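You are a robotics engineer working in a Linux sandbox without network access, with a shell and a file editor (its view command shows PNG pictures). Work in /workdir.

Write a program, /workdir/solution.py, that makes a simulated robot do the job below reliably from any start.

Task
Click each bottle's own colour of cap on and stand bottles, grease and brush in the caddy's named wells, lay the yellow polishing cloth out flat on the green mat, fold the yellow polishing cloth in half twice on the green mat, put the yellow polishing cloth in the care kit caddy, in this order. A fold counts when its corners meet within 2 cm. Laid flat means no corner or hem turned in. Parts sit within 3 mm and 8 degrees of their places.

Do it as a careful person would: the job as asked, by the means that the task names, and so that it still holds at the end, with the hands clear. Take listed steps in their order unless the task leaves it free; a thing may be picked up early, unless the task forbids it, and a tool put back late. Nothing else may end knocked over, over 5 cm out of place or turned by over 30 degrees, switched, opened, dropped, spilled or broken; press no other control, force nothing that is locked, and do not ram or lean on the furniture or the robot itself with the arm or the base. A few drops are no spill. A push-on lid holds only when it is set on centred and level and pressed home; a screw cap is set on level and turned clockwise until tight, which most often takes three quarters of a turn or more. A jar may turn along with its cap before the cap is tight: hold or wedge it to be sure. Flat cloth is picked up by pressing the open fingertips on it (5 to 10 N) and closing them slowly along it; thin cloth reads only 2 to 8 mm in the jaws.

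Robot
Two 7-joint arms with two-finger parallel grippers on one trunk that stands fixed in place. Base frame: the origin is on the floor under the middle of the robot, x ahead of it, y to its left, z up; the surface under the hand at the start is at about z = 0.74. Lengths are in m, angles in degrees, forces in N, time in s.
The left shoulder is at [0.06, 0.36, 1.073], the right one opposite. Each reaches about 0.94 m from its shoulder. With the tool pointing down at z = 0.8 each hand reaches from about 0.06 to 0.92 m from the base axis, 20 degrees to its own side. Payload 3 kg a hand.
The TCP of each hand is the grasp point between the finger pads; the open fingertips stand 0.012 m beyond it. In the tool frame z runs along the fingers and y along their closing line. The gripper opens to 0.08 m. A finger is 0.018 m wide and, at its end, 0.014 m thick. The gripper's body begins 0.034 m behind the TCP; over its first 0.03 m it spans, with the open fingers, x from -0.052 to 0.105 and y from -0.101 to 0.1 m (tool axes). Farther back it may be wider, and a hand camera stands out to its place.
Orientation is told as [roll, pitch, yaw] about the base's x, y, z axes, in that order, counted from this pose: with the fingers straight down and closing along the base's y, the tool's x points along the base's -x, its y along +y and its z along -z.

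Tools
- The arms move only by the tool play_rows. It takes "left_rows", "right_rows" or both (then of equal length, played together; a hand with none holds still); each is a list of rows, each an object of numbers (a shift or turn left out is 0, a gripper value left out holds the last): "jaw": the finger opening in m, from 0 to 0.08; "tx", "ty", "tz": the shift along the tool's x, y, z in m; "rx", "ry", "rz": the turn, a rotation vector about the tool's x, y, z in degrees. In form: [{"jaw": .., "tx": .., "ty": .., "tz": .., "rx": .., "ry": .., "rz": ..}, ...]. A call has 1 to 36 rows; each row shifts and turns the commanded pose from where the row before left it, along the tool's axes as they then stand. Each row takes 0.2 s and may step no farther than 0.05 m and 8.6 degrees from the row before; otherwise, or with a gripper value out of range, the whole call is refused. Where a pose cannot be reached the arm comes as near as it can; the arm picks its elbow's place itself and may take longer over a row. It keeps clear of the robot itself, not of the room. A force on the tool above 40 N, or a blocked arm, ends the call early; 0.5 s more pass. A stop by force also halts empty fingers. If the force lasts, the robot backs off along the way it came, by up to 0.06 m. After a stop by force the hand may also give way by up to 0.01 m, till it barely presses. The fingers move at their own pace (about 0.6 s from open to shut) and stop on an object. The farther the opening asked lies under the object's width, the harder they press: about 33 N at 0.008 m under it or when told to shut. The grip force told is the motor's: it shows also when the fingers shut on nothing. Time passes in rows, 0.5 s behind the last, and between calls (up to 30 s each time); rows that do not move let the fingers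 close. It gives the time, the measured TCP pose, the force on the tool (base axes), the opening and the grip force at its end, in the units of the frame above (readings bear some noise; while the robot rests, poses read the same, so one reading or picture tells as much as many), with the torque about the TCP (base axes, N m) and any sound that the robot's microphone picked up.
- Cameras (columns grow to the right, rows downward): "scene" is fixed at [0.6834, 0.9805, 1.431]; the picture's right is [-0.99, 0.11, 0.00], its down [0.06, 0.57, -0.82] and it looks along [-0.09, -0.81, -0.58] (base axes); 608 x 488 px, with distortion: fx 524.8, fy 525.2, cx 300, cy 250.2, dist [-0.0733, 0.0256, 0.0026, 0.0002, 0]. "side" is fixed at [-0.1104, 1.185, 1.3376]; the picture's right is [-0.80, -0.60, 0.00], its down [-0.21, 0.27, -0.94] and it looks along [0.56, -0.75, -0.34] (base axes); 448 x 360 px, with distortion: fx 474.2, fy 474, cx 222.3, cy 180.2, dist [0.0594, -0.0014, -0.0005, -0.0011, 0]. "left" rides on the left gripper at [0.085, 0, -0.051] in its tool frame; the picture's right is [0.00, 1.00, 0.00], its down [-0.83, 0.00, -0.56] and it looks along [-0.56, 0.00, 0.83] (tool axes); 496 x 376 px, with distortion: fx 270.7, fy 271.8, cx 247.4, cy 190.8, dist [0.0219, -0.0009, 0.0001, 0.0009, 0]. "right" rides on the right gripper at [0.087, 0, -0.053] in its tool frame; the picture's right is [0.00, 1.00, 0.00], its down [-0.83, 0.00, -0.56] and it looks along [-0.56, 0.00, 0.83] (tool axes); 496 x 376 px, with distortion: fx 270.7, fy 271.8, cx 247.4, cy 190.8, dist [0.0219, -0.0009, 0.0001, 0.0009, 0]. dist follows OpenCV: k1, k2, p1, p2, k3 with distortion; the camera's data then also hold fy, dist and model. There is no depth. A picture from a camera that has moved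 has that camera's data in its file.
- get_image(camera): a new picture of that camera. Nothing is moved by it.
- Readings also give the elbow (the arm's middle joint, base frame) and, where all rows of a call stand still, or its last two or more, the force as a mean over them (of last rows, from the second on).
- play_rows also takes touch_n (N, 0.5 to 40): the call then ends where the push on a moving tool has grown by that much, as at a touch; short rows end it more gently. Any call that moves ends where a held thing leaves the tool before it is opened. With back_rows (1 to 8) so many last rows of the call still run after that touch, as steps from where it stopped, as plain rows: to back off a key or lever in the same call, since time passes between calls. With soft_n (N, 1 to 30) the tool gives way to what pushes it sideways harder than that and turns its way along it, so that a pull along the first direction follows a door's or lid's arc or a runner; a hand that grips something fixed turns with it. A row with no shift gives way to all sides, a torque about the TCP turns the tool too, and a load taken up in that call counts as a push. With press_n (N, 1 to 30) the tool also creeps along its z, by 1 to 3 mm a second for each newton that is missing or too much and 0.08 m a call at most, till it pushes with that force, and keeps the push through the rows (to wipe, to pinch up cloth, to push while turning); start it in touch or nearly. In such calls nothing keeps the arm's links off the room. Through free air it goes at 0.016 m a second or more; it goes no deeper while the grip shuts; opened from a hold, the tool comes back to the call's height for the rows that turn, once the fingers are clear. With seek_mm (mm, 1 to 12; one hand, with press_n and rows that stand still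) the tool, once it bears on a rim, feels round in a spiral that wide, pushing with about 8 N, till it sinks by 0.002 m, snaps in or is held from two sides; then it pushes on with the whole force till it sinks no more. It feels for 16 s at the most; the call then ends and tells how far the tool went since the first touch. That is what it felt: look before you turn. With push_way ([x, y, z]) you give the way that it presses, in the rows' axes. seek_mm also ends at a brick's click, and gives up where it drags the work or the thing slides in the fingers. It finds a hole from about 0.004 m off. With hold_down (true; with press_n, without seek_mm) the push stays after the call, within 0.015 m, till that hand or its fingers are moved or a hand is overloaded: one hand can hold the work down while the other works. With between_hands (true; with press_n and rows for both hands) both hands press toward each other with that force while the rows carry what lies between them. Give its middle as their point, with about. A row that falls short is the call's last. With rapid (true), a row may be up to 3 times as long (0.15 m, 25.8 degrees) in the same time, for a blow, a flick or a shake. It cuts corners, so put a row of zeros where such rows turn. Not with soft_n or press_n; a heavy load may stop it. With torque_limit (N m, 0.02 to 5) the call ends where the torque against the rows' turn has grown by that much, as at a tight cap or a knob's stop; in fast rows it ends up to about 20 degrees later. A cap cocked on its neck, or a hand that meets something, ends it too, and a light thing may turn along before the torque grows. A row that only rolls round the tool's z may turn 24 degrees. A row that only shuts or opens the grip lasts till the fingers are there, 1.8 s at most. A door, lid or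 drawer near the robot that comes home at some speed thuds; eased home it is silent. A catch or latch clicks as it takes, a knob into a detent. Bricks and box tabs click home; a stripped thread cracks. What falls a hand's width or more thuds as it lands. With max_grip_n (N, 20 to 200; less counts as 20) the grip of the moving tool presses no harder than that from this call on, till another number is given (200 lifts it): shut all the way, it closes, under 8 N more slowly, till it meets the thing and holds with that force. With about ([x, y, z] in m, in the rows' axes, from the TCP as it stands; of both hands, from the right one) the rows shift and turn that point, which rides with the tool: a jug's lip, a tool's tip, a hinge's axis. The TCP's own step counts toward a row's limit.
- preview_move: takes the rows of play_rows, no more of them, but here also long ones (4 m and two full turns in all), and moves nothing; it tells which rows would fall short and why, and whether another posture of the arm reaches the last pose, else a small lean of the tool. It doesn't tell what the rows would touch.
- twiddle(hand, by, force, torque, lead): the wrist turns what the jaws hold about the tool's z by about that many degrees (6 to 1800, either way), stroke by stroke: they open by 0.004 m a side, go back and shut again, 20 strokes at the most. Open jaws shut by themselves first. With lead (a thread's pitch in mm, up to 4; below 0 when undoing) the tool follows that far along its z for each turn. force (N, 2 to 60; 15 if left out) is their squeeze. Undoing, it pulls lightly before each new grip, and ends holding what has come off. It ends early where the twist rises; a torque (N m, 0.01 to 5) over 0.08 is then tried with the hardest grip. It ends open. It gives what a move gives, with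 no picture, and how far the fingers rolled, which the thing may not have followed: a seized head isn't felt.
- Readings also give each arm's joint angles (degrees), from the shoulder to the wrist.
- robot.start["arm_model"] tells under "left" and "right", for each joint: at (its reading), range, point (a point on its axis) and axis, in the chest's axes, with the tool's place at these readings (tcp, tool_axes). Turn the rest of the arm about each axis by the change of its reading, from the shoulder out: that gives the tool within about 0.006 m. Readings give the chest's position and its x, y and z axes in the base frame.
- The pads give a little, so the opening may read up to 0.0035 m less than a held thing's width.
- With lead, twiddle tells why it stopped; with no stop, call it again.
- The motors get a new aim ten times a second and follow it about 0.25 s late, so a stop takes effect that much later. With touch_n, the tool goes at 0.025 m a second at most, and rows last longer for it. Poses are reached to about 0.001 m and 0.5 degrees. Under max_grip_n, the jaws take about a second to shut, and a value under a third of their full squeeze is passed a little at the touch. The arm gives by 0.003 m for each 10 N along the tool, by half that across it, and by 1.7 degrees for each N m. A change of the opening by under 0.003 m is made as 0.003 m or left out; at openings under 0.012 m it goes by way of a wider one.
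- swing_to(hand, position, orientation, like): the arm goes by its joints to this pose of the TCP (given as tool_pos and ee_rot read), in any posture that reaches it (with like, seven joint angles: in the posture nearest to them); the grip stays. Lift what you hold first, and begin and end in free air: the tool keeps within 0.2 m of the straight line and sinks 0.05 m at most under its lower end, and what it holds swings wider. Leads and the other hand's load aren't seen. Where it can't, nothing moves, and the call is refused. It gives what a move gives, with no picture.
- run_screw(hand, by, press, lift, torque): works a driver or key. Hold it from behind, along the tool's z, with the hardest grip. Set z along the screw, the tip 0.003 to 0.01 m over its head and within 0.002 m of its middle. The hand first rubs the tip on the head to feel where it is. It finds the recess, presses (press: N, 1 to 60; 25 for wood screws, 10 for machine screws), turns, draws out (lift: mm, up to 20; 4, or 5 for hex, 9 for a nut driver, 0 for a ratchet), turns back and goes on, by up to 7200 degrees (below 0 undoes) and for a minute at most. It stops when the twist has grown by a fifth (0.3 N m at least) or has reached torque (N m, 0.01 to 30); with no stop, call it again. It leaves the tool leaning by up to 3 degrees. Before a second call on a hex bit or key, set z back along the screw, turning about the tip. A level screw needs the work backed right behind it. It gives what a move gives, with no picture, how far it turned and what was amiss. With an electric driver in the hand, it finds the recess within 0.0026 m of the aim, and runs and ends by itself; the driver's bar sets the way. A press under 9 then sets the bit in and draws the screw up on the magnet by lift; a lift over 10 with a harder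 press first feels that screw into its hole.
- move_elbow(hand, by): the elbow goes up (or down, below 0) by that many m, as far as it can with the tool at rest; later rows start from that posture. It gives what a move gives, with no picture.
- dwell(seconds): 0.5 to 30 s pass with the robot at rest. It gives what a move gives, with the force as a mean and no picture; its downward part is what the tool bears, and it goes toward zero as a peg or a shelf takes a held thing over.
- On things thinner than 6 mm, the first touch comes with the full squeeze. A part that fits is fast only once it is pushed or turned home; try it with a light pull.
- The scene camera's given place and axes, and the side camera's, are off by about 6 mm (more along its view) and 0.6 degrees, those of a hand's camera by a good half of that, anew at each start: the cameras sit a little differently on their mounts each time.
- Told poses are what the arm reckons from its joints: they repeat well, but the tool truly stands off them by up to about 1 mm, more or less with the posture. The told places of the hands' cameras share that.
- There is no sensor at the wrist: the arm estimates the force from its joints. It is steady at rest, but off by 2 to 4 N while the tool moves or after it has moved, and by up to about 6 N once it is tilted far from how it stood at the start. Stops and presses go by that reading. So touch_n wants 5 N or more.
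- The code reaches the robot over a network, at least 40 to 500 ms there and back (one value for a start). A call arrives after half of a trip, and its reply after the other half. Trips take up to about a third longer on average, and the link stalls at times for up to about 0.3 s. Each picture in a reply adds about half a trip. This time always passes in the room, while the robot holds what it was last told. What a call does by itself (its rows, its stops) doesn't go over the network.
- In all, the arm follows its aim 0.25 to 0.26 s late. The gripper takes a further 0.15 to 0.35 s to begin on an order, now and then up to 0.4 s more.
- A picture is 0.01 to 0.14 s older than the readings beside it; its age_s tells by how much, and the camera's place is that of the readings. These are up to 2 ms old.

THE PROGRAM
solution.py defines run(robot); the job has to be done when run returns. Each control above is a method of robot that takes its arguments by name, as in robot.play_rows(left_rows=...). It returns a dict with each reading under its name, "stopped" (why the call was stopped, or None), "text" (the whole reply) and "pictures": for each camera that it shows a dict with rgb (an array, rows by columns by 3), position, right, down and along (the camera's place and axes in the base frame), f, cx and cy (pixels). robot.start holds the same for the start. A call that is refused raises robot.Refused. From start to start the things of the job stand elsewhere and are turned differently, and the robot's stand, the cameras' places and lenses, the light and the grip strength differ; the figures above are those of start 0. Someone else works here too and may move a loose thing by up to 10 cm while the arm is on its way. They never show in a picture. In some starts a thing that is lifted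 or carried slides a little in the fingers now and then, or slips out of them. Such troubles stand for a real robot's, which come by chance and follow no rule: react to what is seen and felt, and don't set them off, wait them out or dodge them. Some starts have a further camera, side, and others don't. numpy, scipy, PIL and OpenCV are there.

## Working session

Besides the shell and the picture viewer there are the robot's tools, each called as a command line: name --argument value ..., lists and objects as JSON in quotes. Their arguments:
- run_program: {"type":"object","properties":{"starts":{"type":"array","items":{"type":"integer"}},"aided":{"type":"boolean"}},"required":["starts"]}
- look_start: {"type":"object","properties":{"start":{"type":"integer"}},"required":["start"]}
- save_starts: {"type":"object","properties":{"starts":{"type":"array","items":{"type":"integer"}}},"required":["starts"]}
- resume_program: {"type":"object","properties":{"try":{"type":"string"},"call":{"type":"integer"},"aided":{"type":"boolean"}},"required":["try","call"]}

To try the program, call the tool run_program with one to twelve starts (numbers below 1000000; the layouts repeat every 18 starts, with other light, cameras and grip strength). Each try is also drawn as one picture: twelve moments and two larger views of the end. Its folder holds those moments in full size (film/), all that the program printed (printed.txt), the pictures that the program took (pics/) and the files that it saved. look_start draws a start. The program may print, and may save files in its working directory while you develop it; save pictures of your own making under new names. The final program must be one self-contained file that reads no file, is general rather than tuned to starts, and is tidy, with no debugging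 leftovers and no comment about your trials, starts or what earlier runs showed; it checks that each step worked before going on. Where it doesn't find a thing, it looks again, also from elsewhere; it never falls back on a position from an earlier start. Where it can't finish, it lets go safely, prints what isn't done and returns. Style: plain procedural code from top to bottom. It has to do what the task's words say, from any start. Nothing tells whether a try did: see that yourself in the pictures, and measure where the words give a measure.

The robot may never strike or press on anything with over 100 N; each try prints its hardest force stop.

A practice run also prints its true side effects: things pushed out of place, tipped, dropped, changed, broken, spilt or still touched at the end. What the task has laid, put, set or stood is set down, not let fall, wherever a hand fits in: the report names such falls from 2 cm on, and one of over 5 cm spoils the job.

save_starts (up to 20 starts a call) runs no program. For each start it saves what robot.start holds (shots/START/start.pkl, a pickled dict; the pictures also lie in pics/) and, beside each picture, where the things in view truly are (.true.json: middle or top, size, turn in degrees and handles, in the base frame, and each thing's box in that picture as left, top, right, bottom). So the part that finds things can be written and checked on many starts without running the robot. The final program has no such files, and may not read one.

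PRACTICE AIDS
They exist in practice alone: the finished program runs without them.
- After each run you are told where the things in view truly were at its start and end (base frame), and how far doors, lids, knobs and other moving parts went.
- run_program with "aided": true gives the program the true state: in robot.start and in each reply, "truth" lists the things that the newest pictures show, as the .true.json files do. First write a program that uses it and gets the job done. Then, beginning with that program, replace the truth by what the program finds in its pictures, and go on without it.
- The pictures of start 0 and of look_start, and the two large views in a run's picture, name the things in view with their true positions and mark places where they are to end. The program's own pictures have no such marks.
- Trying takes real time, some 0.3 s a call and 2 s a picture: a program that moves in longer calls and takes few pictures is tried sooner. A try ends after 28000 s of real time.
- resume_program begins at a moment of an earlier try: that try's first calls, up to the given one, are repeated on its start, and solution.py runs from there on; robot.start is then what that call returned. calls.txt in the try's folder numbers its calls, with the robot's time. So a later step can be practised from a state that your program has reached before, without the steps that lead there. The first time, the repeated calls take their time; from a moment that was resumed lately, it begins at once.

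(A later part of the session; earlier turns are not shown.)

```bash
cd /workdir; sed -n 1,270p src/p4_cloth.py
```

```text
# ---------------------------------------------------------------- pinching the cloth

def strong_hand():
    """The hand that reaches more of the mat."""
    return min(HANDS, key=lambda hand: distance(world['mat'], shoulder(hand)))


def see_cloth(span=0.4):
    """Looks at the whole cloth with a free hand's camera, from farther and from elsewhere if need be."""
    hands = [hand for hand in HANDS if hand not in world['pinched']]
    for count, place in enumerate([None] * 3 + [place for lookout in CLOTH_LOOKOUTS for place in (lookout, None)]):
        try:
            view = look_at(bench_point(*place) if place else at_height(world['cloth'], TABLE), span + 0.04 * (count % 3), hands)
        except Trouble as trouble:
            print(f'Could not look for the cloth from one place: {trouble}.')
            continue
        note_heaps(view)
        for hand in world['pinched']:
            view = hiding(view, box_corners(aims[hand], hand_boxes(0.0)))
        cloth = find_cloth(view)
        if cloth and cloth['area'] > 0.006:
            world['cloth'], world['eye'] = cloth['middle'], view['at']
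            if cloth['whole'] or world['pinched']:
                return cloth
    raise Trouble('the cloth is not to be seen')


def brushing(places, height):
    """How deep the ends of a hand's body would dip into the T-shirt at some places, with the TCP at a height over the bench."""
    heights = cv2.dilate(world['heaps']['orange'], disc(2))
    cells = np.clip(np.round(grid_cells(world['heap_grid'], places)).astype(int), 0, np.array(heights.shape[::-1]) - 1)
    return np.maximum(heights[cells[..., 1], cells[..., 0]] - height - 0.03, 0)


def misses_at(spot):
    return sum(distance(spot['at'], place) < 0.03 for place in world['missed'])


def pinch_for(spot):
    """How a spot is pinched: with the fingers wider apart and farther on the cloth after each miss there."""
    how, misses = PINCHES[spot['kind']], misses_at(spot)
    return {**how, 'jaw': min(how['jaw'] + 0.01 * misses, 0.08), 'inset': how['inset'] + 0.005 * misses,
            'least': how['least'] if misses < 2 else EMPTY}


def pinch_options(hand, spot, closing, slack):
    """The costs and poses of a hand that pinches a spot on the cloth's edge, closing along a way or within some slack of it."""
    if distance(spot['at'], shoulder(hand)) > 0.9 or misses_at(spot) > (1 if spot['kind'] == 'corner' else 2):
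        return []
    points, inward, how, options = clutter('yellow', 'orange'), angle_of(spot['inward']), pinch_for(spot), []
    for turn in range(-slack, slack + 1, 15):
        askew = wrap(closing + turn - inward, 180)
        way, bias = heading(inward + askew), np.clip(askew, -45, 45) * (spot['kind'] == 'corner')
        point = spot['at'] + how['inset'] * heading(inward - 0.5 * bias) + how['depth'] * way
        cost = abs(turn) / 20 + max(abs(askew) - 50, 0) / 10 + 40 * brushing(point + np.outer([-0.1, 0.1], way), TIP).max()
        if all(on_firm_ground(place) for place in point + np.outer([-0.5, 0, 0.5], how['jaw'] * way)):
            options += [(cost + more, pose) for more, pose in poses_at(
                hand, at_height(point, floor_at(point) + TIP), closing + turn + np.array([-90, 90]), how['jaw'], points, range(-30, 31, 6))]
    return options


def on_firm_ground(place):
    """Whether a fingertip at a place has the bench or the tray's floor under it, and can't catch the caddy's walls."""
    local = caddy_coords(place)
    return on_bench(place, 0.006) and ((np.abs(local) > CADDY_SIZE / 2 + 0.016).any() or (np.abs(local - TRAY) < TRAY_HALF - 0.016).all())


def pair_options(left, right, slack):
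    """The costs and poses of both hands pinching a spot each, their pads in one line and their cameras best outside."""
    line, options = unit(right['at'] - left['at']), []
    for hand, spot, inward in zip(HANDS, (left, right), (line, -line)):
        own = [(cost + 1.5 * (heading(pose[3]) @ inward < 0), pose) for cost, pose in pinch_options(hand, spot, angle_of(line) + 90, slack)]
        options.append(sorted(own, key=lambda option: option[0])[:12 if slack else None])
    pairs = [(a[0] + b[0] + crowding(poses), poses) for a, b in itertools.product(*options) for poses in [{'left': a[1], 'right': b[1]}]]
    return sorted((pair for pair in pairs if np.isfinite(pair[0])), key=lambda pair: pair[0])[:30]


def crowding(poses):
    gap = arms_gap(poses)
    return 200 * max(0.033 - gap, 0) if gap > CROWD else np.inf


def closing_rows(pose, spot):
    """Rows that shut the fingers. In a sweep the inner one stays put and pins all layers."""
    how = pinch_for(spot)
    if not how['sweep']:
        return [{'jaw': 0.0}, {}]
    side = np.sign(tool_axes(pose)[:2, 1] @ spot['inward'])
    openings = np.append(np.linspace(how['jaw'], 0.013, int((how['jaw'] - 0.013) / 0.006) + 1), 0.0)
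    return [{'jaw': float(after), 'ty': float(side * min(before - after, 0.008) / 2)} for before, after in zip(openings, openings[1:])] + [{}] * 4


def pinch(poses, spots):
    """Brings one or both hands over their spots, looks again where those lie, presses on them and shuts the fingers."""
    starts, hows = {}, {hand: pinch_for(spot) for hand, spot in spots.items()}
    for hand in sorted(poses, key=lambda hand: hand == strong_hand()):
        pose, spot = poses[hand], spots[hand]
        above = shifted(pose, dz=0.1)
        aside = shifted(above, *0.07 * unit((pose - aims[OTHER[hand]])[:2]))
        travel(hand, aside if world['pinched'] and can_reach(hand, aside) else above, jaw=hows[hand]['jaw'])
        world['pinched'].add(hand)
        move(hand, above)
        shift = spot_again(look(hand), spot, world['eye']) - spot['at']
        pose = shifted(pose, *(shift if spot['kind'] == 'corner' else shift @ spot['inward'] * spot['inward']))
        starts[hand] = shifted(pose, *-0.012 * tool_axes(pose)[:, 2])
    move_hands({hand: [shifted(pose, dz=0.03)] for hand, pose in starts.items()}, step=0.015)
    move_hands({hand: [pose] for hand, pose in starts.items()}, step=0.005, touch_n=12)
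    rows = {hand: [{}] * 7 + closing_rows(poses[hand], spots[hand]) for hand in poses}
    rows = {hand + '_rows': own + [{}] * (max(map(len, rows.values())) - len(own)) for hand, own in rows.items()}
    stopped = call('play_rows', **rows, press_n=max(how['press'] for how in hows.values()), max_grip_n=20)['stopped']
    aims.update({hand: measured_pose(hand) for hand in poses})
    if not stopped and all(width(hand) >= hows[hand]['least'] for hand in poses):
        if max(map(width, poses)) > JAMMED:
            set_jaws(poses, 0.0, max_grip_n=200)
        move_hands({hand: [shifted(aims[hand], dz=0.03)] for hand in poses}, step=0.015, rest=1)
    missed = [spots[hand]['at'] for hand in poses if stopped or width(hand) < hows[hand]['least']]
    world['missed'] += missed
    if missed:
        raise Trouble(stopped or 'the fingers did not get hold of the cloth')


def check_pinches(hands=HANDS, least=EMPTY):
    if any(width(hand) < least for hand in hands):
        raise Trouble('the fingers do not hold the cloth')


def skimming(pose, z, jaw=0.0):
    """The same pose at the height where its lowest fingertip is at z."""
    return shifted(pose, dz=z - box_corners(pose, hand_boxes(jaw)[len(HAND_BOXES):])[:, 2].min())


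def farthest(hand, forward):
    """The pose that a hand comes to if it goes as much of a level way forward as it can."""
    poses = [lifted(hand, shifted(aims[hand], *share * np.array(forward)), 0.0) for share in (1.0, 0.8, 0.6, 0.4, 0.2)]
    return next((pose for pose in poses if can_reach(hand, pose) and room_gap(pose) > 0.002), aims[hand])


def release(*hands, forward=(0.0, 0.0)):
    """Opens the fingers and draws the hands back, after going some way forward: the rear finger then smooths the pinched edge out."""
    make_way(hands[0], [lifted(hands[0], aims[hands[0]], TRAVEL_Z)])
    swept = {hand: farthest(hand, forward) for hand in hands}
    move_hands({hand: [farthest(hand, 0.008 * unit(np.array(forward)))] for hand in hands}, jaw=0.018, rest=2)
    clear = {hand: shifted(pose, *-0.05 * tool_axes(pose)[:, 2]) for hand, pose in swept.items()}
    move_hands({hand: [swept[hand], clear[hand], lifted(hand, clear[hand], TRAVEL_Z)] for hand in hands}, step=0.012)
    world['pinched'] -= set(hands)


def put_cloth_down(turning):
    """After a mishap: lays what still hangs from the hands on the bench and lets go of it."""
    holders = [hand for hand in world['pinched'] if EMPTY <= width(hand) < 0.012]
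    if any(aims[hand][2] > MAT_TOP + 0.07 or not on_bench(aims[hand], 0.012) for hand in holders):
        keeper = 'right' if 'right' in holders else 'left'
        if OTHER[keeper] in world['pinched']:
            release(OTHER[keeper])
        drag_by_one(keeper, turning)
    elif holders:
        move_hands({hand: [make_pose(at_height(aims[hand], min(aims[hand][2], floor_at(aims[hand][:2]) + 0.025)), aims[hand][3], aims[hand][4:])]
                    for hand in holders}, step=0.015)
    if world['pinched']:
        release(*world['pinched'])


# ---------------------------------------------------------------- laying the cloth

def note_laid(middle, leading=(), by=None):
    """Keeps where the cloth now lies, where the hands let go of it, and by what they held it."""
    world.update({'cloth': middle, 'leading': list(leading), 'laid by': by, 'missed': []})


def kite_plan(hand, turning):
    """The poses in which a hand drags the cloth up over the bench's edge, in the right hand's reach and as far as it can."""
    points, options = clutter('yellow', 'orange'), []
    for short in (0.0, 0.06, 0.12):
        places = KITE_PATH - np.outer(KITE_PATH[:, 0] > 0, [short, 0.0])
        lanes = [max(u for u in np.arange(-0.4, -0.159, 0.005) if distance(bench_point(u, -along), shoulder('right')) < reach)
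                 for (along, _), reach in zip(places, (0.77, 0.81, 0.83, 0.83, 0.79))]
        for yaw in yaw_choices(hand, bench_point(-0.2, 0.0), world['mat_yaw'], 15):
            path = [reaching(hand, bench_point(u, -along, MAT_TOP + up), yaw) for u, (along, up) in zip(lanes, places)]
            cost = abs(wrap(yaw - world['mat_yaw'] - 15, 180)) / 20 + abs(yaw - bearing(hand, path[-1])) / 100 if turning else abs(yaw - aims[hand][3])
            options.append((cost + strain(hand, list(np.linspace(path[-2], path[-1], 8)) + path, points), path))
        if cheapest(options):
            return cheapest(options)[1]
    raise Trouble('the hand has no way to lay the cloth')


def drag_by_one(hand, turning=True):
    """Hangs the cloth from one hand in front of the bench and drags it up over the edge. It trails out as a kite."""
    path = [reaching(hand, at_height(aims[hand], MAT_TOP + KITE_PATH[0, 1] + 0.04), aims[hand][3]), *kite_plan(hand, turning)]
    make_way(hand, path)
    move(hand, *path[:2], step=0.03, rest=1)
    check_pinches([hand])
    move(hand, *path[2:4], step=0.025)
    move(hand, *path[4:], step=0.018)
    note_laid((path[-1][:2] + path[-2][:2]) / 2, [path[-1][:2]], 'corner')
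    check_pinches([hand])


def station(sweep, along, up, roll=0.0):
    """The poses of both hands at one place of a sweep, their fingers pointing back by some roll.

    A sweep has a base point and a way to go, the line from the left hand to the right one and their span,
    and for each hand a grip: its yaw off that line, and how far its fingers lean toward the other hand.
    """
    way, line = heading(sweep['way']), heading(sweep['line'])
    return {hand: reaching(hand, at_height(sweep['base'] + along * way + side * sweep['span'] / 2 * line, MAT_TOP + up),
                           sweep['line'] + sweep[hand][0], -side * sweep[hand][1] * line - roll * way) for hand, side in zip(HANDS, (-1, 1))}


def sweep_of(poses):
    """The sweep on which two hands stand."""
    line = wrap(angle_of(poses['right'] - poses['left']) + 90) - 90
    return {'base': (poses['left'] + poses['right'])[:2] / 2, 'way': 0.0, 'line': line, 'span': distance(poses['left'], poses['right']),
            **{hand: np.array([poses[hand][3] - line, -side * poses[hand][4:] @ heading(line)]) for hand, side in zip(HANDS, (-1, 1))}}


def strain(hand, poses, points):
    """What it costs a hand to pass through some poses of a sweep."""
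    free = all(can_reach(hand, pose) and room_gap(pose, 0.03, points) > 0.002 and wrist_clears(hand, pose, points) for pose in poses)
    return max(np.linalg.norm(pose[4:]) for pose in poses) / 20 if free else np.inf


def edge_sketches(span, skew, run):
    """Sweeps that drag the cloth up over the bench's front edge, the right hand leading by some skew; each with a cost."""
    end, line = bench_point(0.012 - MAT_SIZE[0] / 2, -run)[:2], wrap(world['mat_yaw'] + skew - 90) - 90
    for slant in (0, 8, 16):
        way = world['mat_yaw'] - 90 + slant
        yield slant / 8, {'base': end - span / 2 * heading(line) - run * heading(way), 'way': way, 'line': line, 'span': span}


def open_sketches(span, places, ground):
    """For each line and way, the cost and the sweep whose base suits the arms best, with a stretch of its way lying on the mat."""
    bases = make_grid(bench_point(-0.08, 0.0), world['mat_yaw'], 0.15, 0.15, 0.006).reshape(-1, 2)
    natural = angle_of(sum(heading(bearing(hand, bench_point(-0.1, 0.0))) for hand in HANDS)) - 90
    for line, side in itertools.product(natural + wrap(world['mat_yaw'] + np.arange(0, 360, 10) - natural), (90, -90)):
        way, across = heading(line + side), heading(line)
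        patch = bases[:, None] + [along * way + aside * (span / 2 + 0.01) * across for along in ground for aside in (-1, 1)]
        costs = 300 * np.maximum(np.abs(bench_coords(patch)) + 0.006 - MAT_SIZE / 2, 0).max(axis=(1, 2))
        for hand, aside in zip(HANDS, (-1, 1)):
            spots = bases[:, None] + np.outer(places[:, 0], way) + aside * span / 2 * across
            far = np.linalg.norm(spots - shoulder(hand)[:2], axis=2).max(axis=1)
            costs += far + 25 * np.maximum(far - 0.79, 0) + 1000 * np.maximum(far - 0.885, 0)
            costs += 40 * np.maximum(*(brushing(spots + end * way, places[:, 1]).max(axis=1) for end in (-0.1, 0.1)))
        if abs(line - natural) < 80:
            yield costs.min(), {'base': bases[costs.argmin()], 'way': line + side, 'line': line, 'span': span}


def plan_sweep(sketches, places):
    """The best of some sketched sweeps, with the grips in which the arms pass its places (along, up); None if they can't."""
    points, now, plans = clutter('yellow', 'orange'), sweep_of(aims) if world['pinched'] else None, []
    for cost, sketch in sorted(sketches, key=lambda sketch: sketch[0])[:14]:
        grips = []
        for hand in HANDS:
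            options = []
            for grip in itertools.product(range(-360, 541, 180), (0, 6, 12, 18, 24)):
                poses = [station({**sketch, 'left': grip, 'right': grip}, *place)[hand] for place in places] \
                    if -230 < (sketch['line'] + grip[0] - bearing(hand, sketch['base'])) * (1 if hand == 'left' else -1) < 135 else []
                if poses and np.isfinite(strain(hand, poses, points)):
                    change = np.abs(grip - now[hand]) @ [1 / 20, 1 / 60] if now else grip[1] / 20
                    options.append((change + strain(hand, poses, points), np.array(grip, float), poses))
            grips.append(options)
        for left, right in itertools.product(*grips):
            crowded = max(crowding({'left': a, 'right': b}) for a, b in zip(left[2], right[2])) / (3 if now else 1)
            turn = abs(sketch['line'] - now['line']) / 60 if now else 0
            plans.append((cost + left[0] + right[0] + crowded + turn, {**sketch, 'left': left[1], 'right': right[1]}))
    return cheapest(plans) and cheapest(plans)[1]


def follow(stations, **options):
```

```bash
cd /workdir; sed -n 271,530p src/p4_cloth.py; cat src/p5_run.py
```

```text
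    move_hands({hand: [poses[hand] for poses in stations] for hand in HANDS}, **options)
    check_pinches()


def lay_by_two(shape, skew=0.0):
    """Hangs the cloth from both hands and drags it out on the mat, over the bench's edge if the arms can do that. Gives the way."""
    now, (path, open_path) = sweep_of(aims), TWO_HAND_PATHS[shape]
    sweep = plan_sweep(edge_sketches(now['span'], skew, path[-1, 0]), path)
    if sweep is None:
        path, half = open_path, SIDE / (4 if shape == 'halved' else 2)
        sweep = plan_sweep(open_sketches(now['span'], path[[0, -1]], (-half, half)), path[[0, -2, -1]])
    if sweep is None:
        raise Trouble('the arms have no way to lay the cloth')
    goal = {**sweep, 'base': sweep['base'] + path[0, 0] * heading(sweep['way']), 'way': 0.0}
    follow([station({key: now[key] + min(share * (2 if key in HANDS else 1), 1) * (goal[key] - now[key]) for key in now}, 0.0, up * path[0, 1])
            for share, up in ((0.1, 0.4), (0.25, 0.7), (0.45, 0.95), (0.6, 1.0), (0.8, 1.0))] + [station(sweep, *path[0])], step=0.022, rest=3)
    follow([station(sweep, *place) for place in path[1:]], step=0.015)
    note_laid(sweep['base'], [aims[hand][:2] for hand in HANDS if shape != 'halved'])
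    release(*HANDS, forward=0.025 * heading(sweep['way']))
    return sweep['way']


# ---------------------------------------------------------------- spreading the cloth

def lies_open(cloth):
    """Whether the cloth is a full square with straight hems, all of it on the mat. Its corners may still be curled."""
    if cloth['area'] < 0.99 * SIDE ** 2 or (np.abs(bench_coords(cloth['outline'])) > MAT_SIZE / 2 + 0.012).any():
        return False
    corners = np.array([corner['at'] for corner in square_corners(cloth)])
    return np.linalg.norm(corners - np.roll(corners, 1, axis=0), axis=1).min() > SIDE - 0.004


def curled_corners(cloth):
    return [corner for corner in square_corners(cloth) if corner['short'] > CURLED]


def smooth_corner(corner):
    """Strokes a curled corner outward with shut fingers that skim the cloth. Tells whether a hand can do that."""
    points, inward, options = clutter('yellow', 'orange'), corner['inward'], []
    for hand, turn in itertools.product(HANDS, range(-90, 90, 15)):
        for yaw in yaw_choices(hand, corner['at'], angle_of(inward) + turn):
            start, end = (skimming(reaching(hand, at_height(corner['at'] + depth * inward, SKIM + 0.02), yaw), SKIM) for depth in (0.06, 0.002))
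            path = [lifted(hand, start, SKIM + 0.06), shifted(start, dz=0.01), start, end, lifted(hand, end, SKIM + 0.04)]
            cost = abs(turn) / 60 + abs(yaw - bearing(hand, end)) / 120 + 40 * brushing(end[:2] + np.outer([-0.1, 0.1], heading(yaw + 90)), TIP).max()
            options.append((cost + strain(hand, path, points), hand, path))
    if not cheapest(options):
        return False
    _, hand, path = cheapest(options)
    travel(hand, path[0], jaw=0.0)
    move(hand, *path[1:], step=0.01)
    move(hand, lifted(hand, path[-1], TRAVEL_Z))
    return True


def just_held(corner):
    return any(distance(corner['at'], place) < 0.06 for place in world['leading'])


def whole_hems(cloth):
    """The pairs of tips that look like the two ends of a hem, each with its flaws; those that were just held count as flawed."""
    hems = [(hem_flaws(cloth, *ends), ends) for ends in itertools.permutations([corner for corner in cloth['corners'] if corner['quality'] > 0.25], 2)]
    hems = [hem for hem in hems if hem[0] < 5]
    if cloth['area'] > 0.9 * SIDE ** 2:
        tips = box_tips(cloth)
        hems += [(6 + ((distance(a['at'], b['at']) - SIDE) / 0.012) ** 2, (a, b)) for a, b in zip(tips, tips[1:] + tips[:1])]
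    return [(flaws + 2 * sum(map(just_held, ends)), ends) for flaws, ends in hems]


def lay_by_hem(cloth):
    """Lays the cloth out by the two corners of a hem. Tells whether it shows one that the hands can take."""
    best = cheapest((flaws + cost / 3, poses, {'left': left, 'right': right}) for flaws, ends in whole_hems(cloth)
                    for left, right in (ends, ends[::-1]) for cost, poses in pair_options(left, right, 30))
    if best:
        pinch(*best[1:])
        lay_by_two('whole')
    return bool(best)


def lay_by_corner(cloth):
    """Takes the tip that is likeliest to be a corner, or else any part of the cloth, and drags it out. The right hand keeps its hold."""
    inside = [{'kind': 'body', 'at': tip, 'inward': unit(cloth['middle'] - tip), 'quality': 0.0}
              for angle in range(0, 360, 45) for tip in [tip_of(cloth['outline'], cloth['middle'], heading(angle), 1.0)]]
    for spots in (cloth['corners'], inside):
        best = cheapest((cost / 6 - 3 * spot['quality'] - 10 * distance(spot['at'], cloth['middle']) + 2 * just_held(spot) + (hand == 'left'),
                         hand, pose, spot) for spot in spots for hand in HANDS
                        for cost, pose in pinch_options(hand, spot, angle_of(spot['inward']), 75))
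        if best:
            _, hand, pose, spot = best
            pinch({hand: pose}, {hand: spot})
            drag_by_one(hand)
            if hand == 'left':
                release(hand)
            return
    raise Trouble('no hand can get at the cloth')


def take_head(cloth):
    """The right hand takes the head of the kite that the left one has laid. Tells whether it can."""
    way = heading(world['mat_yaw'] - 90)
    head = {'kind': 'corner', 'at': tip_of(cloth['outline'], world['leading'][0], way, 0.06), 'inward': -way}
    best = head['at'] is not None and cheapest(pinch_options('right', head, world['mat_yaw'] + 105, 30))
    if best:
        pinch({'right': best[1]}, {'right': head})
    return bool(best)


def lay_by_side(cloth):
    """While the right hand holds the kite's head, takes one of its side tips and lays it out by both: that frees a whole hem."""
    held, options = aims['right'][:2], []
    tail = np.linalg.norm(cloth['outline'] - held, axis=1).max()
    for side in (90, -90):
        outward = heading(angle_of(cloth['middle'] - held) + side)
        tip = tip_of(cloth['outline'], held, outward, min(0.31, max(tail - 0.03, 0.25)))
        if tip is not None and distance(tip, held) > 0.17:
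            quality = max((corner['quality'] for corner in cloth['corners'] if distance(corner['at'], tip) < 0.015), default=0.0)
            merit = 30 * (tip - held) @ outward + 2 * quality - 25 * abs(distance(tip, held) - SIDE + 0.01)
            corner = {'kind': 'corner', 'at': tip, 'inward': -outward}
            options += [(cost + crowding({'left': pose, 'right': aims['right']}) - merit, pose, corner)
                        for cost, pose in pinch_options('left', corner, angle_of(tip - held) + 90, 45)]
    if cheapest(options):
        _, pose, corner = cheapest(options)
        pinch({'left': pose}, {'left': corner})
        lay_by_two('roughly', 10.0)
    else:
        release('right')


def spread(cloth):
    """Takes one step toward a flat cloth. A hem that didn't open the cloth out isn't tried again."""
    world['strokes'], world['spines'] = 0, []
    if world['pinched']:
        lay_by_side(cloth)
        world['laid by'] = 'side'
    elif (world['laid by'] != 'hem' or cloth['area'] > 0.75 * SIDE ** 2) and lay_by_hem(cloth):
        world['laid by'] = 'hem'
    elif world['laid by'] != 'corner' or not take_head(cloth):
        lay_by_corner(cloth)


# ---------------------------------------------------------------- folding and stowing the cloth

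def is_folded(cloth, folds):
    """Whether the outline is the full rectangle that so many good folds leave."""
    (least, most), size = FOLDED[folds], np.array(rectangle(cloth['outline'])[2:])
    return (least < size).all() and (size < most).all() and cloth['area'] > 0.84 * size.prod()


def side_middles(cloth, kind):
    """The middles of the four sides of a cloth that is roughly a rectangle, as spots to pinch."""
    tips = [tip['at'] for tip in box_tips(cloth)]
    return [{'kind': kind, 'at': tip_of(cloth['outline'], (a + b) / 2, -inward, 0.04, 2.0), 'inward': inward}
            for a, b in zip(tips, tips[1:] + tips[:1]) for inward in [heading(angle_of(b - a) + 90)]]


def fold_middle(cloth, kind, spine):
    """The middle of the fold that faces some way."""
    return min(side_middles(cloth, kind), key=lambda spot: spot['inward'] @ heading(spine))


def fold_once(cloth):
    """Lifts the cloth by its middle line, so that both halves hang together, and lays it down. Tells whether the hands can do that."""
    spots = side_middles(cloth, 'hem')
    best = cheapest((cost, poses, {'left': spots[k], 'right': spots[k - 2]})
                    for k in range(4) for cost, poses in pair_options(spots[k], spots[k - 2], 0))
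    if best:
        pinch(*best[1:])
        world['spines'] = [lay_by_two('halved')]
    return bool(best)


def fold_twice(cloth):
    """Lifts the once folded cloth by its centre, so that all four corners hang together, and drags it up over the bench's edge.

    It comes to lie with its second fold on the caddy's side. Tells whether the hand can do that.
    """
    hand, spot, points, options = strong_hand(), fold_middle(cloth, 'centre', world['spines'][0]), clutter('yellow', 'orange'), []
    lean, way = heading(world['mat_yaw']), heading(world['mat_yaw'] - 90)
    for (cost, pose), u in itertools.product(pinch_options(hand, spot, angle_of(spot['inward']) + 90, 0), (-0.09, -0.11)):
        for yaw in yaw_choices(hand, bench_point(u, 0.0), pose[3] + angle_of(-lean) - angle_of(spot['inward']), 360):
            path = [reaching(hand, bench_point(u, -along, MAT_TOP + up), yaw, tilt * lean) for along, up, tilt in CENTRE_PATH]
            options.append((cost + abs(pose[4:] @ spot['inward'] - 18) / 4 + abs(yaw - pose[3]) / 200 + strain(hand, path, points), pose, path))
    if not cheapest(options):
        return False
    _, pose, path = cheapest(options)
    make_way(hand, [pose, *path])
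    pinch({hand: pose}, {hand: spot})
    move(hand, reaching(hand, at_height(aims[hand], path[0][2]), aims[hand][3], -CENTRE_PATH[0][2] * spot['inward']), step=0.012)
    move(hand, path[0], step=0.025, rest=5)
    move(hand, *path[1:], step=0.012)
    check_pinches([hand])
    release(hand, forward=0.025 * way)
    note_laid(path[-1][:2] - 0.07 * way)
    world['spines'] = [angle_of(way + lean), angle_of(way - lean)]
    return True


def stow_cloth(cloth):
    """Takes the folded cloth by its last fold and draws it, low so that its layers stay together, over the rim into the caddy's tray.

    Tells whether the hand can do that.
    """
    search('caddy')
    tray, way = caddy_points(world['caddy'], TRAY), world['mat_yaw'] + 180 + wrap(world['caddy'][2] - world['mat_yaw'], 90)
    hand, spot, points, options = strong_hand(), fold_middle(cloth, 'spine', world['spines'][1]), clutter('yellow'), []
    for cost, pose in pinch_options(hand, spot, angle_of(spot['inward']), 0):
        yaw = pose[3] + wrap(way - angle_of(-spot['inward']))
        path = [reaching(hand, at_height(tray + along * heading(way), CADDY_FLOOR + up), yaw) for along, up in STOW_PATH]
        options.append((cost + strain(hand, path, points[points[:, 2] > CADDY_TOP]), pose, path))
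    if floor_at(cloth['middle']) == CADDY_FLOOR or not cheapest(options):
        return False
    _, pose, path = cheapest(options)
    make_way(hand, [pose, *path])
    pinch({hand: pose}, {hand: spot})
    move(hand, *path, step=0.01, turn=4)
    check_pinches([hand], PINCHES['spine']['least'])
    release(hand, forward=0.028 * heading(way))
    note_laid(tray)
    world['spines'] = [spine + path[0][3] - pose[3] for spine in world['spines']]
    return True


def in_tray(cloth):
    return (np.abs(caddy_coords(cloth['outline']) - TRAY) < 0.095).all()


def smooth(cloth):
    """Smooths the curled corners of a cloth that lies open. Tells whether the hands can do that."""
    world['strokes'] += 1
    return world['strokes'] <= 2 and all(smooth_corner(corner) for corner in curled_corners(cloth))


def cloth_step():
    """Looks at the cloth and does what it calls for next; where that can't be done, spreads it anew. Tells whether the job is done."""
    folds = len(world['spines'])
    cloth = see_cloth(0.3 if folds == 2 else 0.4)
    if folds and not is_folded(cloth, folds):
        print('The fold is not good enough; the cloth is spread out again.')
        step = None
    elif folds == 2 and in_tray(cloth):
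        return True
    elif folds:
        step = fold_twice if folds == 1 else stow_cloth
    elif world['pinched'] or not lies_open(cloth):
        step = None
    else:
        step = smooth if curled_corners(cloth) else fold_once
    if not (step and step(cloth)):
        spread(cloth)
    return False


def find_mat_closely():
    """Corrects the mat's place from a hand camera's view of all of it."""
    mat = find_mat([look_at(bench_point(-0.03, 0.0), 0.42)])
    if mat and distance(mat[0], world['mat']) < 0.04:
        world['mat'], world['mat_yaw'] = mat


# ---------------------------------------------------------------- the job

def find_bench():
    views = [prepared(picture, camera) for camera, picture in robot.start['pictures'].items()]
    for hand in (None, *HANDS):
        if hand:
            inward = 0.12 * heading(bearing(hand, aims[hand]))
            move(hand, shifted(aims[hand], *-inward, 0.05))
            views = [look(camera) for camera in robot.start['pictures']]
        mat = find_mat(views)
        if mat:
            world['mat'], world['mat_yaw'] = mat
            world['wall'] = find_wall(views)
            if world['wall']:
                world['heap_grid'] = make_grid(bench_point(-0.1, -0.15), world['mat_yaw'], 0.5, 0.36, 0.01)
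                world['heaps'] = {colour: np.zeros(world['heap_grid'].shape[:2]) for colour in ('orange', 'yellow')}
                return
    raise Trouble('the mat and the bench are not to be seen')


def loose_parts():
    return [name for name in PARTS if name not in world['stowed'] and not (name.endswith(' cap') and world['capped'].get(name[:-4]))]


def make_safe():
    """Recovers from a mishap, also from one that happens meanwhile."""
    for attempt in range(4):
        try:
            return recover(turning=not attempt)
        except Trouble as trouble:
            print(f'While making things safe: {trouble}.')
            back_off()
    if world['pinched']:
        set_jaws(world['pinched'], 0.03)
        world['pinched'].clear()


def persist(step, *arguments):
    """Does a step; after a mishap it makes things safe, looks again and tries anew."""
    for attempt in range(TRIES):
        try:
            if attempt and loose_parts():
                search('caddy', *loose_parts())
            return step(*arguments)
        except Trouble as trouble:
            print(f'A step went wrong: {trouble}.')
            make_safe()
    raise Trouble('the same step went wrong too often')


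def pack_cloth():
    persist(find_mat_closely)
    world['cloth'] = bench_point(*CLOTH_LOOKOUTS[0])[:2]
    if not any(persist(cloth_step) for _ in range(CLOTH_STEPS)):
        raise Trouble('the cloth would not lie as it should')


def undone():
    return ([f'cap the {bottle} bottle' for bottle in BOTTLES if not world['capped'].get(bottle)]
            + [f'stand the {name} in its well' for name in WELLS if name not in world['stowed']]
            + ['lay the cloth flat and fold it', 'fold the cloth again', 'put the cloth in the caddy'][len(world['spines']):])


def run(the_robot):
    global robot
    robot = the_robot
    readings.update(robot.start)
    aims.update({hand: measured_pose(hand) for hand in HANDS})
    mounts.clear()
    world.clear()
    world.update({'shoulders': {hand: np.array(robot.start['arm_model'][hand]['point'][0]) for hand in HANDS}, 'parts': {}, 'held': {},
                  'capped': {}, 'stowed': set(), 'pinched': set(), 'leading': [], 'laid by': None, 'strokes': 0, 'missed': [], 'spines': []})
    try:
        find_bench()
        persist(search, 'caddy', *PARTS)
        for hand in HANDS:
            persist(calibrate, hand)
        for bottle in BOTTLES:
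            persist(click_cap, bottle)
        for name in WELLS:
            persist(stand_in_well, name)
        pack_cloth()
    except Trouble as trouble:
        make_safe()
        print(f'Gave up, as {trouble}. Not done: ' + '; '.join(undone()) + '.')
```

```bash
cd /workdir; cat t49.py; cat t50.py; cat src/dev.py
```

```text
# compact cloth history: t49.py RUN
import re,glob,sys
for f in sorted(glob.glob(f'runs/{sys.argv[1]}_start*/out.txt'),key=lambda f:int(re.search(r'start(\d+)',f)[1])):
    if len(sys.argv)>2 and re.search(r'start(\d+)',f)[1] not in sys.argv[2:]: continue
    o=[]
    for l in open(f):
        l=l.strip()
        m=re.match(r'C\| see #(\d+) t(\d+) open (\S+) area (\S+) (\S+) (.*)',l)
        if m:
            r=m[6]; x=''
            if r.startswith('gap '): x=f'{m[5]} g{r.split()[1]}'
            elif r.startswith('gaps'): x=f'{m[5]} g'+','.join(re.findall(r'\d+',r))
            else: x='%d'%(100*float(m[3]))+('O' if 'OPEN' in r else '')
            if not o: x='t'+m[2]+' '+x
            o.append(f'[{x}]' if len(x)>3 else x)
        elif l.startswith('C| hem P'): o.append('H'+l[8]+l[11])
        elif l.startswith('C| pinch'):
            w=re.findall(r'([lr]) w(\S+)',l); o.append('('+' '.join(a+b for a,b in w)+')') if len(sys.argv)>2 or any(float(b)<1.7 or float(b)>6 for a,b in w) or o[-1] in('F2','ST') else 0
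        elif l.startswith('C| '):
            k={'lay_by_corner':'K','take_head':'T','lay_by_side':'S','smooth_corner':'m','fold_once':'F1','fold_twice':'F2','stow_cloth':'ST','AGAIN':'AGAIN'}.get(l[3:])
            if l.startswith('C| DONE'): k='**'+l[3:]
            if k: o.append(k)
        elif l.startswith(('A step','While','Gave','END','Traceback','Could')):
            t=l.split(': ',1)[-1]; o.append('!'+('slip' if 'left the tool' in l else 'miss' if 'get hold' in l else 'lost' if 'not hold' in l else t[:45]))
        elif l.startswith('The fold'): o.append('X')
    print(re.search(r'start(\d+)',f)[1]+':',' '.join(o))
# all corner pinches of a batch
from off import *
import sys,re
G=load(*all_parts()); globals().update(G)
rows=[]
for d in sorted(glob.glob(f'runs/{sys.argv[1]}_start*')):
    run=d[5:]; L=log(run); restore(G,L[-1]); C=pickle.load(open(d+'/calls.pkl','rb')); out=open(d+'/out.txt').read()
    var={}; v=None
    for l in out.split('\n'):
        if 'C| hem P' in l: v=l.strip()[7:9]
        m=re.search(r'C\| again (\w+) #(\d+) moved .* true (.*)',l)
        if m: var[int(m[2])]=(m[1],v,eval(m[3]))
        if 'C| pinch' in l: v=None
    for i,c in enumerate(C):
        if c['a'].get('press_n') and 'pinch' in c['by']:
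            who=[b for b in c['by'] if b.startswith(('lay_','take_','fold','stow'))]
            if who and who[-1].startswith(('fold','stow')): continue
            for h in HANDS:
                if h+'_rows' in c['a']:
                    k=max([k for k in var if k<c['n'] and var[k][0]==h]); readings.update(C[i-1]['S']); p0=measured_pose(h); f0=C[i-1]['S'][h+'_force'][2]; fa=C[i-2]['S'][h+'_force'][2]; readings.update(c['S']); p=measured_pose(h); ax=tool_axes(p)
                    w=min(width(h),C[i+1]['S'][h+'_width']) if 'pinch' in C[i+1]['by'] else width(h)
                    rows.append((run[9:],k,h[0],(who or ['?'])[-1][-6:],var[k][1],(1000*bench_coords(p0)).round().astype(int).tolist(),'z%.1f'%(1000*(p[2]-TABLE)),'lean%d'%np.linalg.norm(p[4:]),'roll%.1f'%np.degrees(ax[2,1]),'cl%d'%wrap(p[3]+90-world['mat_yaw']),'f%.0f/%.0f'%(fa,c['S'][h+'_force'][2]),round(1000*w,1),var[k][2]))
pickle.dump(rows,open('v/rows.pkl','wb'))
import collections
T=collections.defaultdict(list)
for r in rows: T[r[2],r[3],r[4]].append(r[-2]<1)
for k in sorted(T,key=str): print(k,sum(T[k]),'/',len(T[k]))
for r in rows:
    if r[4] in('P0','P1') and r[2]=='l' or r[-2]<1 and r[4]!='P2': print(*r)


# ---- development only
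import sys, pickle, time, traceback, functools
LOG=[]; CALLS=[]; TRUTH=[]; DEPTH=[0]
_call=call
def call(control, **a):
    r=_call(control, **a)
    if r.get('truth'): TRUTH[:]=r['truth']
    if control=='get_image':
        p=dict(r['pictures'][a['camera']]); p['rgb']=cv2.imencode('.png',p['rgb'])[1]
        LOG.append(dict(cam=a['camera'],pic=p,truth=r.get('truth'),S={k:v for k,v in readings.items() if k not in('pictures','text','truth')},
                        world=pickle.dumps({k:v for k,v in world.items() if k!='heap_grid'}),mounts=dict(mounts),aims=dict(aims),by=[f.name for f in traceback.extract_stack()[-7:-2]]))
    else:
        CALLS.append(dict(control=control,a={k:(v if not k.endswith('_rows') else len(v)) for k,v in a.items()},S={k:v for k,v in readings.items() if k not in('pictures','truth','arm_model')},aims=dict(aims),by=[f.name for f in traceback.extract_stack()[-7:-1]],n=len(LOG)))
        extra=[l[:150] for l in r['text'].split('\n') if not l.startswith(('stops so far','hardest press','left_','right_','chest','t:','left joints','right joints')) and 'as much as was asked' not in l]
        if extra: print('  '*DEPTH[0]+'!',r['t'],extra)
    return r
def short(x):
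    if isinstance(x,np.ndarray): return str(np.round(x,4).tolist()) if x.size<13 else 'arr'
    if isinstance(x,dict): return ('cloth(%.4f,%s,%s)'%(x['area'],x['whole'],[(np.round(bench_coords(c['at']),3).tolist(),round(c['quality'],2)) for c in x['corners']]) if 'outline' in x else 'corner(%s,%.2f)'%(np.round(bench_coords(x['at']),3).tolist(),x['quality']) if 'quality' in x else '{'+','.join(f'{k}:{short(v)}' for k,v in x.items())+'}' if len(x)<8 else 'dict')
    if isinstance(x,(tuple,list,set)): return '('+','.join(short(v) for v in list(x)[:8])+')'
    if isinstance(x,(float,np.floating)): return '%.4f'%x
    return 'fn' if callable(x) else str(x)
def traced(name):
    f=globals()[name]
    def g(*a,**k):
        print('  '*DEPTH[0]+name,short(a),'t',readings.get('t'),'#%d'%len(LOG)); DEPTH[0]+=1
        try: r=f(*a,**k)
        finally: DEPTH[0]-=1
        if r is not None: print('  '*DEPTH[0]+' ->',short(r))
        return r
    globals()[name]=g
def traced1(name):
    f=globals()[name]
    def g(*a,**k):
        r=f(*a,**k); print('  '*DEPTH[0]+name,short(a),'->',short(r),'t',readings.get('t'),'#%d'%len(LOG)); return r
    globals()[name]=g
def traced0(name):
    f=globals()[name]
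    def g(*a,**k):
        print('  '*DEPTH[0]+'C|',name); DEPTH[0]+=1
        try: return f(*a,**k)
        finally: DEPTH[0]-=1
    globals()[name]=g
for n in 'search calibrate pick shift set_down click_cap stand_in_well into_well recover'.split(): traced(n)
for n in 'lower note_things'.split(): traced1(n)
for n in 'lay_by_corner take_head smooth_corner lay_by_side fold_once fold_twice stow_cloth'.split(): traced0(n)
def bc(p): return np.round([*bench_coords(p),p[2]-MAT_TOP],3).tolist()
def true_cloth():
    t=[t for t in TRUTH if t['name']=='yellow polishing cloth']
    return (np.array(t[0]['own_corners']),t[0]['lies_open']) if t else (None,None)
def say(*a): print('  '*DEPTH[0]+'C|',*a)
_see=see_cloth
def see_cloth(*a):
    cl=_see(*a); C,o=true_cloth()
    if readings['t']>TMAX: raise SystemError('time')
    if C is not None:
        ids=lambda p:min((round(distance(p,c)*1000),k) for k,c in enumerate(C))
        r=rectangle(cl['outline']); T=np.array([t['at'] for t in box_tips(cl)]); g=[round(1000*float(np.linalg.norm(a-b))) for a,b in itertools.combinations(C,2)]
        if len(world['spines'])==2:
            ax=np.array([heading(a) for a in world['spines']]); o_=np.argsort(-C[:,2]); more='gap %d top-down %s'%(max(g),[(1000*np.r_[ax@(c[:2]-C[:,:2].mean(0)),c[2]-MAT_TOP]).round().astype(int).tolist() for c in C[o_]])
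        elif world['spines']: more='gaps %s'%sorted(g)[:2]
        elif cl['area']>0.97*SIDE**2 and not world['pinched']:
            Q=square_corners(cl); P=np.array([q['at'] for q in Q]); B=bench_coords(cl['outline'])
            more='min %d u %d v %d..%d %s %s'%(1000*np.linalg.norm(P-np.roll(P,1,0),axis=1).min(),1000*B[:,0].min(),1000*B[:,1].min(),1000*B[:,1].max(),' '.join('%sc%d:%d/%d/%d'%('*'*just_held(q),ids(q['at'])[1],1000*q['short'],ids(q['at'])[0],1000*(C[ids(q['at'])[1],2]-MAT_TOP)) for q in Q),'OPEN'*bool(lies_open(cl)))
        else: more='hems '+' '.join('%.1f%s'%(f,'TF'[max(ids(e['at'])[0] for e in ends)>12]) for f,ends in whole_hems(cl))
        say('see #%d t%.0f open %.2f area %.2f %.0fx%.0f'%(len(LOG)-1,readings['t'],o,cl['area']/SIDE**2,1000*r[2],1000*r[3]),more)
    return cl
TMAX=2000
_see0=_see
def held(tag):
    look('scene'); C,o=true_cloth()
    if C is not None: say(tag,'#%d'%(len(LOG)-1),*['%s w%.1f %s'%(h[0],1000*width(h),' '.join('c%d%s'%(k,(1000*(c-measured(h)[0])@measured(h)[1]).round().astype(int).tolist()) for k,c in enumerate(C) if np.linalg.norm(c-measured(h)[0])<0.06)) for h in sorted(world['pinched'])])
_pinch=pinch
def pinch(*a,**k):
    try: return _pinch(*a,**k)
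    finally:
        if PICS: [look(h) for h in a[0]]
        held('pinch')
_plan=plan_sweep
def plan_sweep(sk,places):
    s=_plan(sk,places)
    if s: say('sweep span %.3f base %s way %.0f line %.0f L%s R%s gap %.3f'%(s['span'],bench_coords(s['base']).round(2),s['way']-world['mat_yaw'],s['line']-world['mat_yaw'],s['left'].astype(int),s['right'].astype(int),min(arms_gap(station(s,*p)) for p in places)))
    return s
PICS=False
def report(tag,cam='scene'):
    look(cam); C,_=true_cloth(); ax=np.array([heading(world['spines'][-1]),heading(world['spines'][-1]+90)])
    if C is not None: say(tag,'#%d'%(len(LOG)-1),[(1000*np.r_[ax@(c[:2]-C[0,:2]),c[2]-MAT_TOP]).round().astype(int).tolist() for c in C],'gaps',[round(1000*float(np.linalg.norm(a-b))) for a,b in itertools.combinations(C,2)])
_again=spot_again
def spot_again(view,corner,eye):
    p=_again(view,corner,eye); C,_=true_cloth(); ax=np.array([corner['inward'],heading(angle_of(corner['inward'])+90)])
    if C is not None: say('again',view['camera'],'#%d'%(len(LOG)-1),'moved',(1000*ax@(p-corner['at'])).round(),'true',[(1000*np.r_[ax@(c[:2]-p),c[2]-MAT_TOP]).round().tolist() for c in C if distance(c,p)<0.03])
    return p
def resumed(r):
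    global robot
    robot=r; st=pickle.loads(STATE); readings.update(st['S']); readings.update(r.start); world.update(st['world']); world['pinched']=set(world['pinched']); world.setdefault('leading',[]); world.setdefault('laid by',None); world.setdefault('spines',[]); world.setdefault('strokes',0); world.setdefault('missed',[]); mounts.update(st['mounts'])
    world['heap_grid']=make_grid(bench_point(-0.1,-0.15),world['mat_yaw'],0.5,0.36,0.01)
    aims.update({h:measured_pose(h) for h in HANDS})
    for h in HANDS:
        if h not in mounts: calibrate(h)
    exec(RESUME)
STATE=None
_run=run
def run(r):
    out=sys.stdout; sys.stdout=open('out.txt','w',buffering=1)
    try: (resumed if STATE else _run)(r)
    except Exception: traceback.print_exc(file=sys.stdout); print(traceback.format_exc()[-300:],file=out)
    finally: print(mounts); pickle.dump(LOG,open('log.pkl','wb')); pickle.dump(CALLS,open('calls.pkl','wb'))
```

```bash
cd /workdir; for f in runs/070_start*/out.txt; do echo $f | cut -c10-17; grep -A1 -E "top-down|stow_cloth" $f | grep -E "top-down|pinch" | sed 's/^ *C| //' | cut -c1-190; done; grep -n "def note_heaps" -A22 src/p2_vision.py | head -5
```

```text
start18/
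see #65 t626 open 0.28 area 0.28 149x148 gap 20 top-down [[3, -1, 20], [-9, 8, 15], [6, -5, 12], [1, -1, 8]]
see #69 t662 open 0.26 area 0.28 160x149 gap 43 top-down [[6, -3, 21], [7, -12, 13], [2, -11, 10], [-15, 25, 6]]
start19/
see #57 t528 open 0.28 area 0.29 151x149 gap 18 top-down [[3, -7, 7], [3, -2, 5], [-7, 7, 1], [1, 1, 1]]
see #61 t562 open 0.26 area 0.26 150x139 gap 26 top-down [[3, -8, 10], [2, -5, 8], [-5, 16, 3], [0, -3, 3]]
see #95 t969 open 0.28 area 0.30 166x164 gap 84 top-down [[46, -23, 6], [-21, 3, 3], [4, 7, 1], [-29, 14, 1]]
start20/
see #97 t908 open 0.26 area 0.28 148x145 gap 11 top-down [[-1, 5, 6], [-1, -5, 4], [1, -5, 3], [0, 6, 1]]
see #101 t943 open 0.26 area 0.27 148x143 gap 21 top-down [[0, -3, 9], [3, 14, 9], [0, -5, 8], [-2, -6, 3]]
start21/
see #70 t655 open 0.27 area 0.28 155x145 gap 26 top-down [[-8, 6, 10], [9, -12, 3], [0, 10, 1], [-2, -3, 1]]
see #74 t691 open 0.25 area 0.27 153x142 gap 24 top-down [[-4, 9, 12], [9, -11, 6], [-3, 5, 3], [-2, -3, 3]]
see #102 t995 open 0.26 area 0.28 145x144 gap 19 top-down [[-4, 2, 12], [1, -6, 2], [4, -7, 1], [-2, 11, 1]]
start22/
see #72 t692 open 0.26 area 0.27 145x144 gap 20 top-down [[-2, -2, 16], [1, -1, 10], [-7, 7, 9], [8, -5, 4]]
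see #76 t729 open 0.25 area 0.26 145x144 gap 22 top-down [[1, -2, 22], [1, -2, 17], [-3, 13, 9], [1, -8, 4]]
start23/
see #59 t566 open 0.27 area 0.28 146x144 gap 15 top-down [[-2, 5, 12], [-2, -3, 10], [3, -5, 2], [1, 2, 1]]
see #63 t601 open 0.26 area 0.27 145x143 gap 28 top-down [[5, 17, 13], [-4, -3, 12], [1, -6, 6], [-2, -8, 3]]
see #95 t911 open 0.30 area 0.31 166x160 gap 64 top-down [[-15, 13, 7], [-16, 19, 2], [2, -4, 1], [29, -27, 1]]
start24/
see #51 t475 open 0.26 area 0.28 147x145 gap 11 top-down [[-4, 5, 6], [-2, -4, 5], [1, -2, 3], [5, 2, 1]]
see #55 t510 open 0.25 area 0.27 146x146 gap 26 top-down [[1, 17, 11], [-2, -4, 10], [-1, -5, 9], [2, -8, 4]]
see #92 t906 open 0.27 area 0.28 148x148 gap 33 top-down [[2, -5, 4], [12, -9, 4], [-3, 0, 1], [-11, 15, 1]]
see #96 t944 open 0.27 area 0.29 151x147 gap 32 top-down [[3, -6, 10], [5, -10, 8], [-3, -4, 7], [-5, 21, 3]]
start25/
start26/
start27/
see #96 t953 open 0.26 area 0.27 147x142 gap 16 top-down [[0, -5, 15], [0, 7, 12], [1, -3, 7], [0, 2, 1]]
see #100 t988 open 0.25 area 0.27 148x143 gap 25 top-down [[0, -3, 19], [3, 15, 13], [0, -4, 11], [-3, -8, 6]]
start28/
see #86 t855 open 0.28 area 0.28 147x147 gap 15 top-down [[-1, -1, 10], [-6, 6, 7], [5, -4, 3], [1, 0, 1]]
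see #90 t889 open 0.27 area 0.28 154x149 gap 31 top-down [[2, -2, 15], [-10, 18, 12], [6, -8, 6], [3, -8, 3]]
start31/
see #62 t601 open 0.28 area 0.28 147x146 gap 12 top-down [[-7, 5, 5], [2, -2, 5], [3, -2, 3], [1, -1, 1]]
see #66 t639 open 0.26 area 0.26 151x138 gap 23 top-down [[4, -3, 9], [2, -5, 7], [-7, 15, 3], [1, -7, 3]]
```

```bash
cd /workdir; cat t41.py; cat t44.py; cat t35.py; cat off.py
```

```text
# hand pictures of a run: t41.py RUN a b cols scale
from off import *
import sys
G=load(*all_parts()); globals().update(G)
ims=[];tags=[]
for spec in sys.argv[1].split('+'):
    run,ks=spec.split(':'); run=[r for r in os.listdir('runs') if r.startswith(run)][-1]; L=log(run)
    for k in map(int,ks.split(',')):
        v=restore(G,L[k]); ims.append(v['rgb']); tags.append('%s %d %s'%(run[:3],k%len(L),L[k]['cam']))
sheet(ims,int(sys.argv[2]),tags=tags,scale=float(sys.argv[3]))
# zoomed crops round the cloth with true corners: t44.py 064:4,8 cols zoom
from off import *
import sys
G=load(*all_parts()); globals().update(G)
ims=[];tags=[]
for spec in sys.argv[1].split('+'):
    run,ks=spec.split(':'); run=[r for r in os.listdir('runs') if r.startswith(run)][-1]; L=log(run)
    for k in map(int,ks.split(',')):
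        v=restore(G,L[k]); m=v['yellow']>0.5; b=blobs(m,50)
        c=b[0].mean(0) if b else np.array([240,190]); R=int(sys.argv[4]) if len(sys.argv)>4 else 90; z=float(sys.argv[3])
        M=np.array([[z,0,z*(R-c[0])],[0,z,z*(R-c[1])]]); im=cv2.warpAffine(np.clip(v['rgb']*1.3,0,255).astype(np.uint8),M,(int(2*R*z),)*2,flags=cv2.INTER_CUBIC)
        t=[t for t in L[k]['truth'] or [] if t['name']=='yellow polishing cloth']
        if t:
            for i,p in enumerate(project(v,np.array(t[0]['own_corners']))):
                q=tuple((M@[*p,1]).astype(int).tolist()); cv2.circle(im,q,3,(255,0,0),-1); cv2.putText(im,str(i),q,0,0.6,(255,255,255),1)
        ims.append(im); tags.append('%s %d'%(run[:3],k))
sheet(ims,int(sys.argv[2]),tags=tags,scale=1)
# top-down crops of the cloth at every see_cloth: t35.py RUN[,RUN] [cols] [size]
from off import *
import sys
G=load(*all_parts()); globals().update(G)
ims=[];tags=[]; S=int(sys.argv[3]) if len(sys.argv)>3 else 220
for run in sys.argv[1].split(','):
    run,*sel=run.split(':'); L=log(run)
    for k,l in enumerate(L):
        if 'see_cloth' not in l['by'] or (sel and not int(sel[0])<=k<int(sel[1])): continue
        v=restore(G,l); cl=find_cloth(v)
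        if not cl: continue
        lo,hi=bench_coords(cl['outline']).min(0),bench_coords(cl['outline']).max(0)
        g=make_grid(bench_point(*(lo+hi)/2),world['mat_yaw'],0.185,0.185,0.37/S)[::-1]
        im=np.clip(from_above(v,g,CLOTH_LEVEL,'rgb')[0],0,255).astype(np.uint8).copy(); px=lambda p:tuple(int(x) for x in grid_cells(g,p[:2]))
        for c in cl['corners']:
            if c['quality']>0.3: cv2.putText(im,'%d'%(10*c['quality']),px(c['at']-0.012*c['inward']),0,0.35,(255,255,255),1)
        t=[t for t in (l['truth'] or []) if t['name']=='yellow polishing cloth']
        for j,c in enumerate(t[0]['own_corners'] if t else []):
            p=px(on_level(v,project(v,np.array(c)),CLOTH_LEVEL)[0]); cv2.circle(im,p,3,(255,0,0),1); cv2.putText(im,str(j),(p[0]+3,p[1]+10),0,0.4,(0,0,255),1)
        ims.append(im); tags.append(f"{run[9:]}#{k}")
sheet(ims,int(sys.argv[2]) if len(sys.argv)>2 else 7,tags=tags)
import pickle,json,glob,numpy as np,cv2,time,os
def load(*parts):
    src=''.join(open(f'/workdir/src/{p}.py').read() for p in parts); g={}; exec(compile(src,'sol','exec'),g); return g
def all_parts(): return [os.path.basename(f)[:-3] for f in sorted(glob.glob('/workdir/src/p[0-9]_*.py'))]
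def start_truth(s):
    T={}
    for f in glob.glob(f'/workdir/shots/{s}/pics/*.true.json'):
        d=json.load(open(f)); d=d['things'] if 'things' in d else list(d.values())[0]
        for t in d: T[(t['name'],tuple(t.get('centre',t.get('top'))))]=t
    return list(T.values())
def restore(G,l):
    G['readings'].update(l['S']); w=G['world']; w.clear(); w.update(pickle.loads(l['world'])); G['mounts'].clear(); G['mounts'].update(l['mounts']); G['aims'].update(l['aims'])
    if 'mat' in w: w['heap_grid']=G['make_grid'](G['bench_point'](-0.1,-0.15),w['mat_yaw'],0.5,0.36,0.01)
    p=dict(l['pic']); p['rgb']=cv2.imdecode(p['rgb'],1); return G['prepared'](p,l['cam'])
def log(run): return pickle.load(open(f'/workdir/runs/{run}/log.pkl','rb'))
def sheet(ims,cols,out='/workdir/v/a.png',scale=1.0,tags=None):
    ims=[np.clip(i,0,255).astype(np.uint8) for i in ims]; ims=[np.dstack([i]*3) if i.ndim==2 else i.copy() for i in ims]
    ims=[cv2.resize(i,None,fx=scale,fy=scale,interpolation=cv2.INTER_AREA) for i in ims]
    h=max(i.shape[0] for i in ims); w=max(i.shape[1] for i in ims); W=np.zeros((h*((len(ims)+cols-1)//cols),w*cols,3),np.uint8)
    for k,i in enumerate(ims):
        if tags: cv2.putText(i,str(tags[k]),(3,13),0,0.45,(255,0,255),1,cv2.LINE_AA)
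        W[h*(k//cols):h*(k//cols)+i.shape[0],w*(k%cols):w*(k%cols)+i.shape[1]]=i
    cv2.imwrite(out,W[...,::-1])
```

```bash
cd /workdir; python3 t44.py 070_start20:97,101+070_start23:59,63+070_start24:51,55+070_start31:62,66+070_start19:57,61+070_start28:86,90 4 2 90
```

```text
(no output)
```

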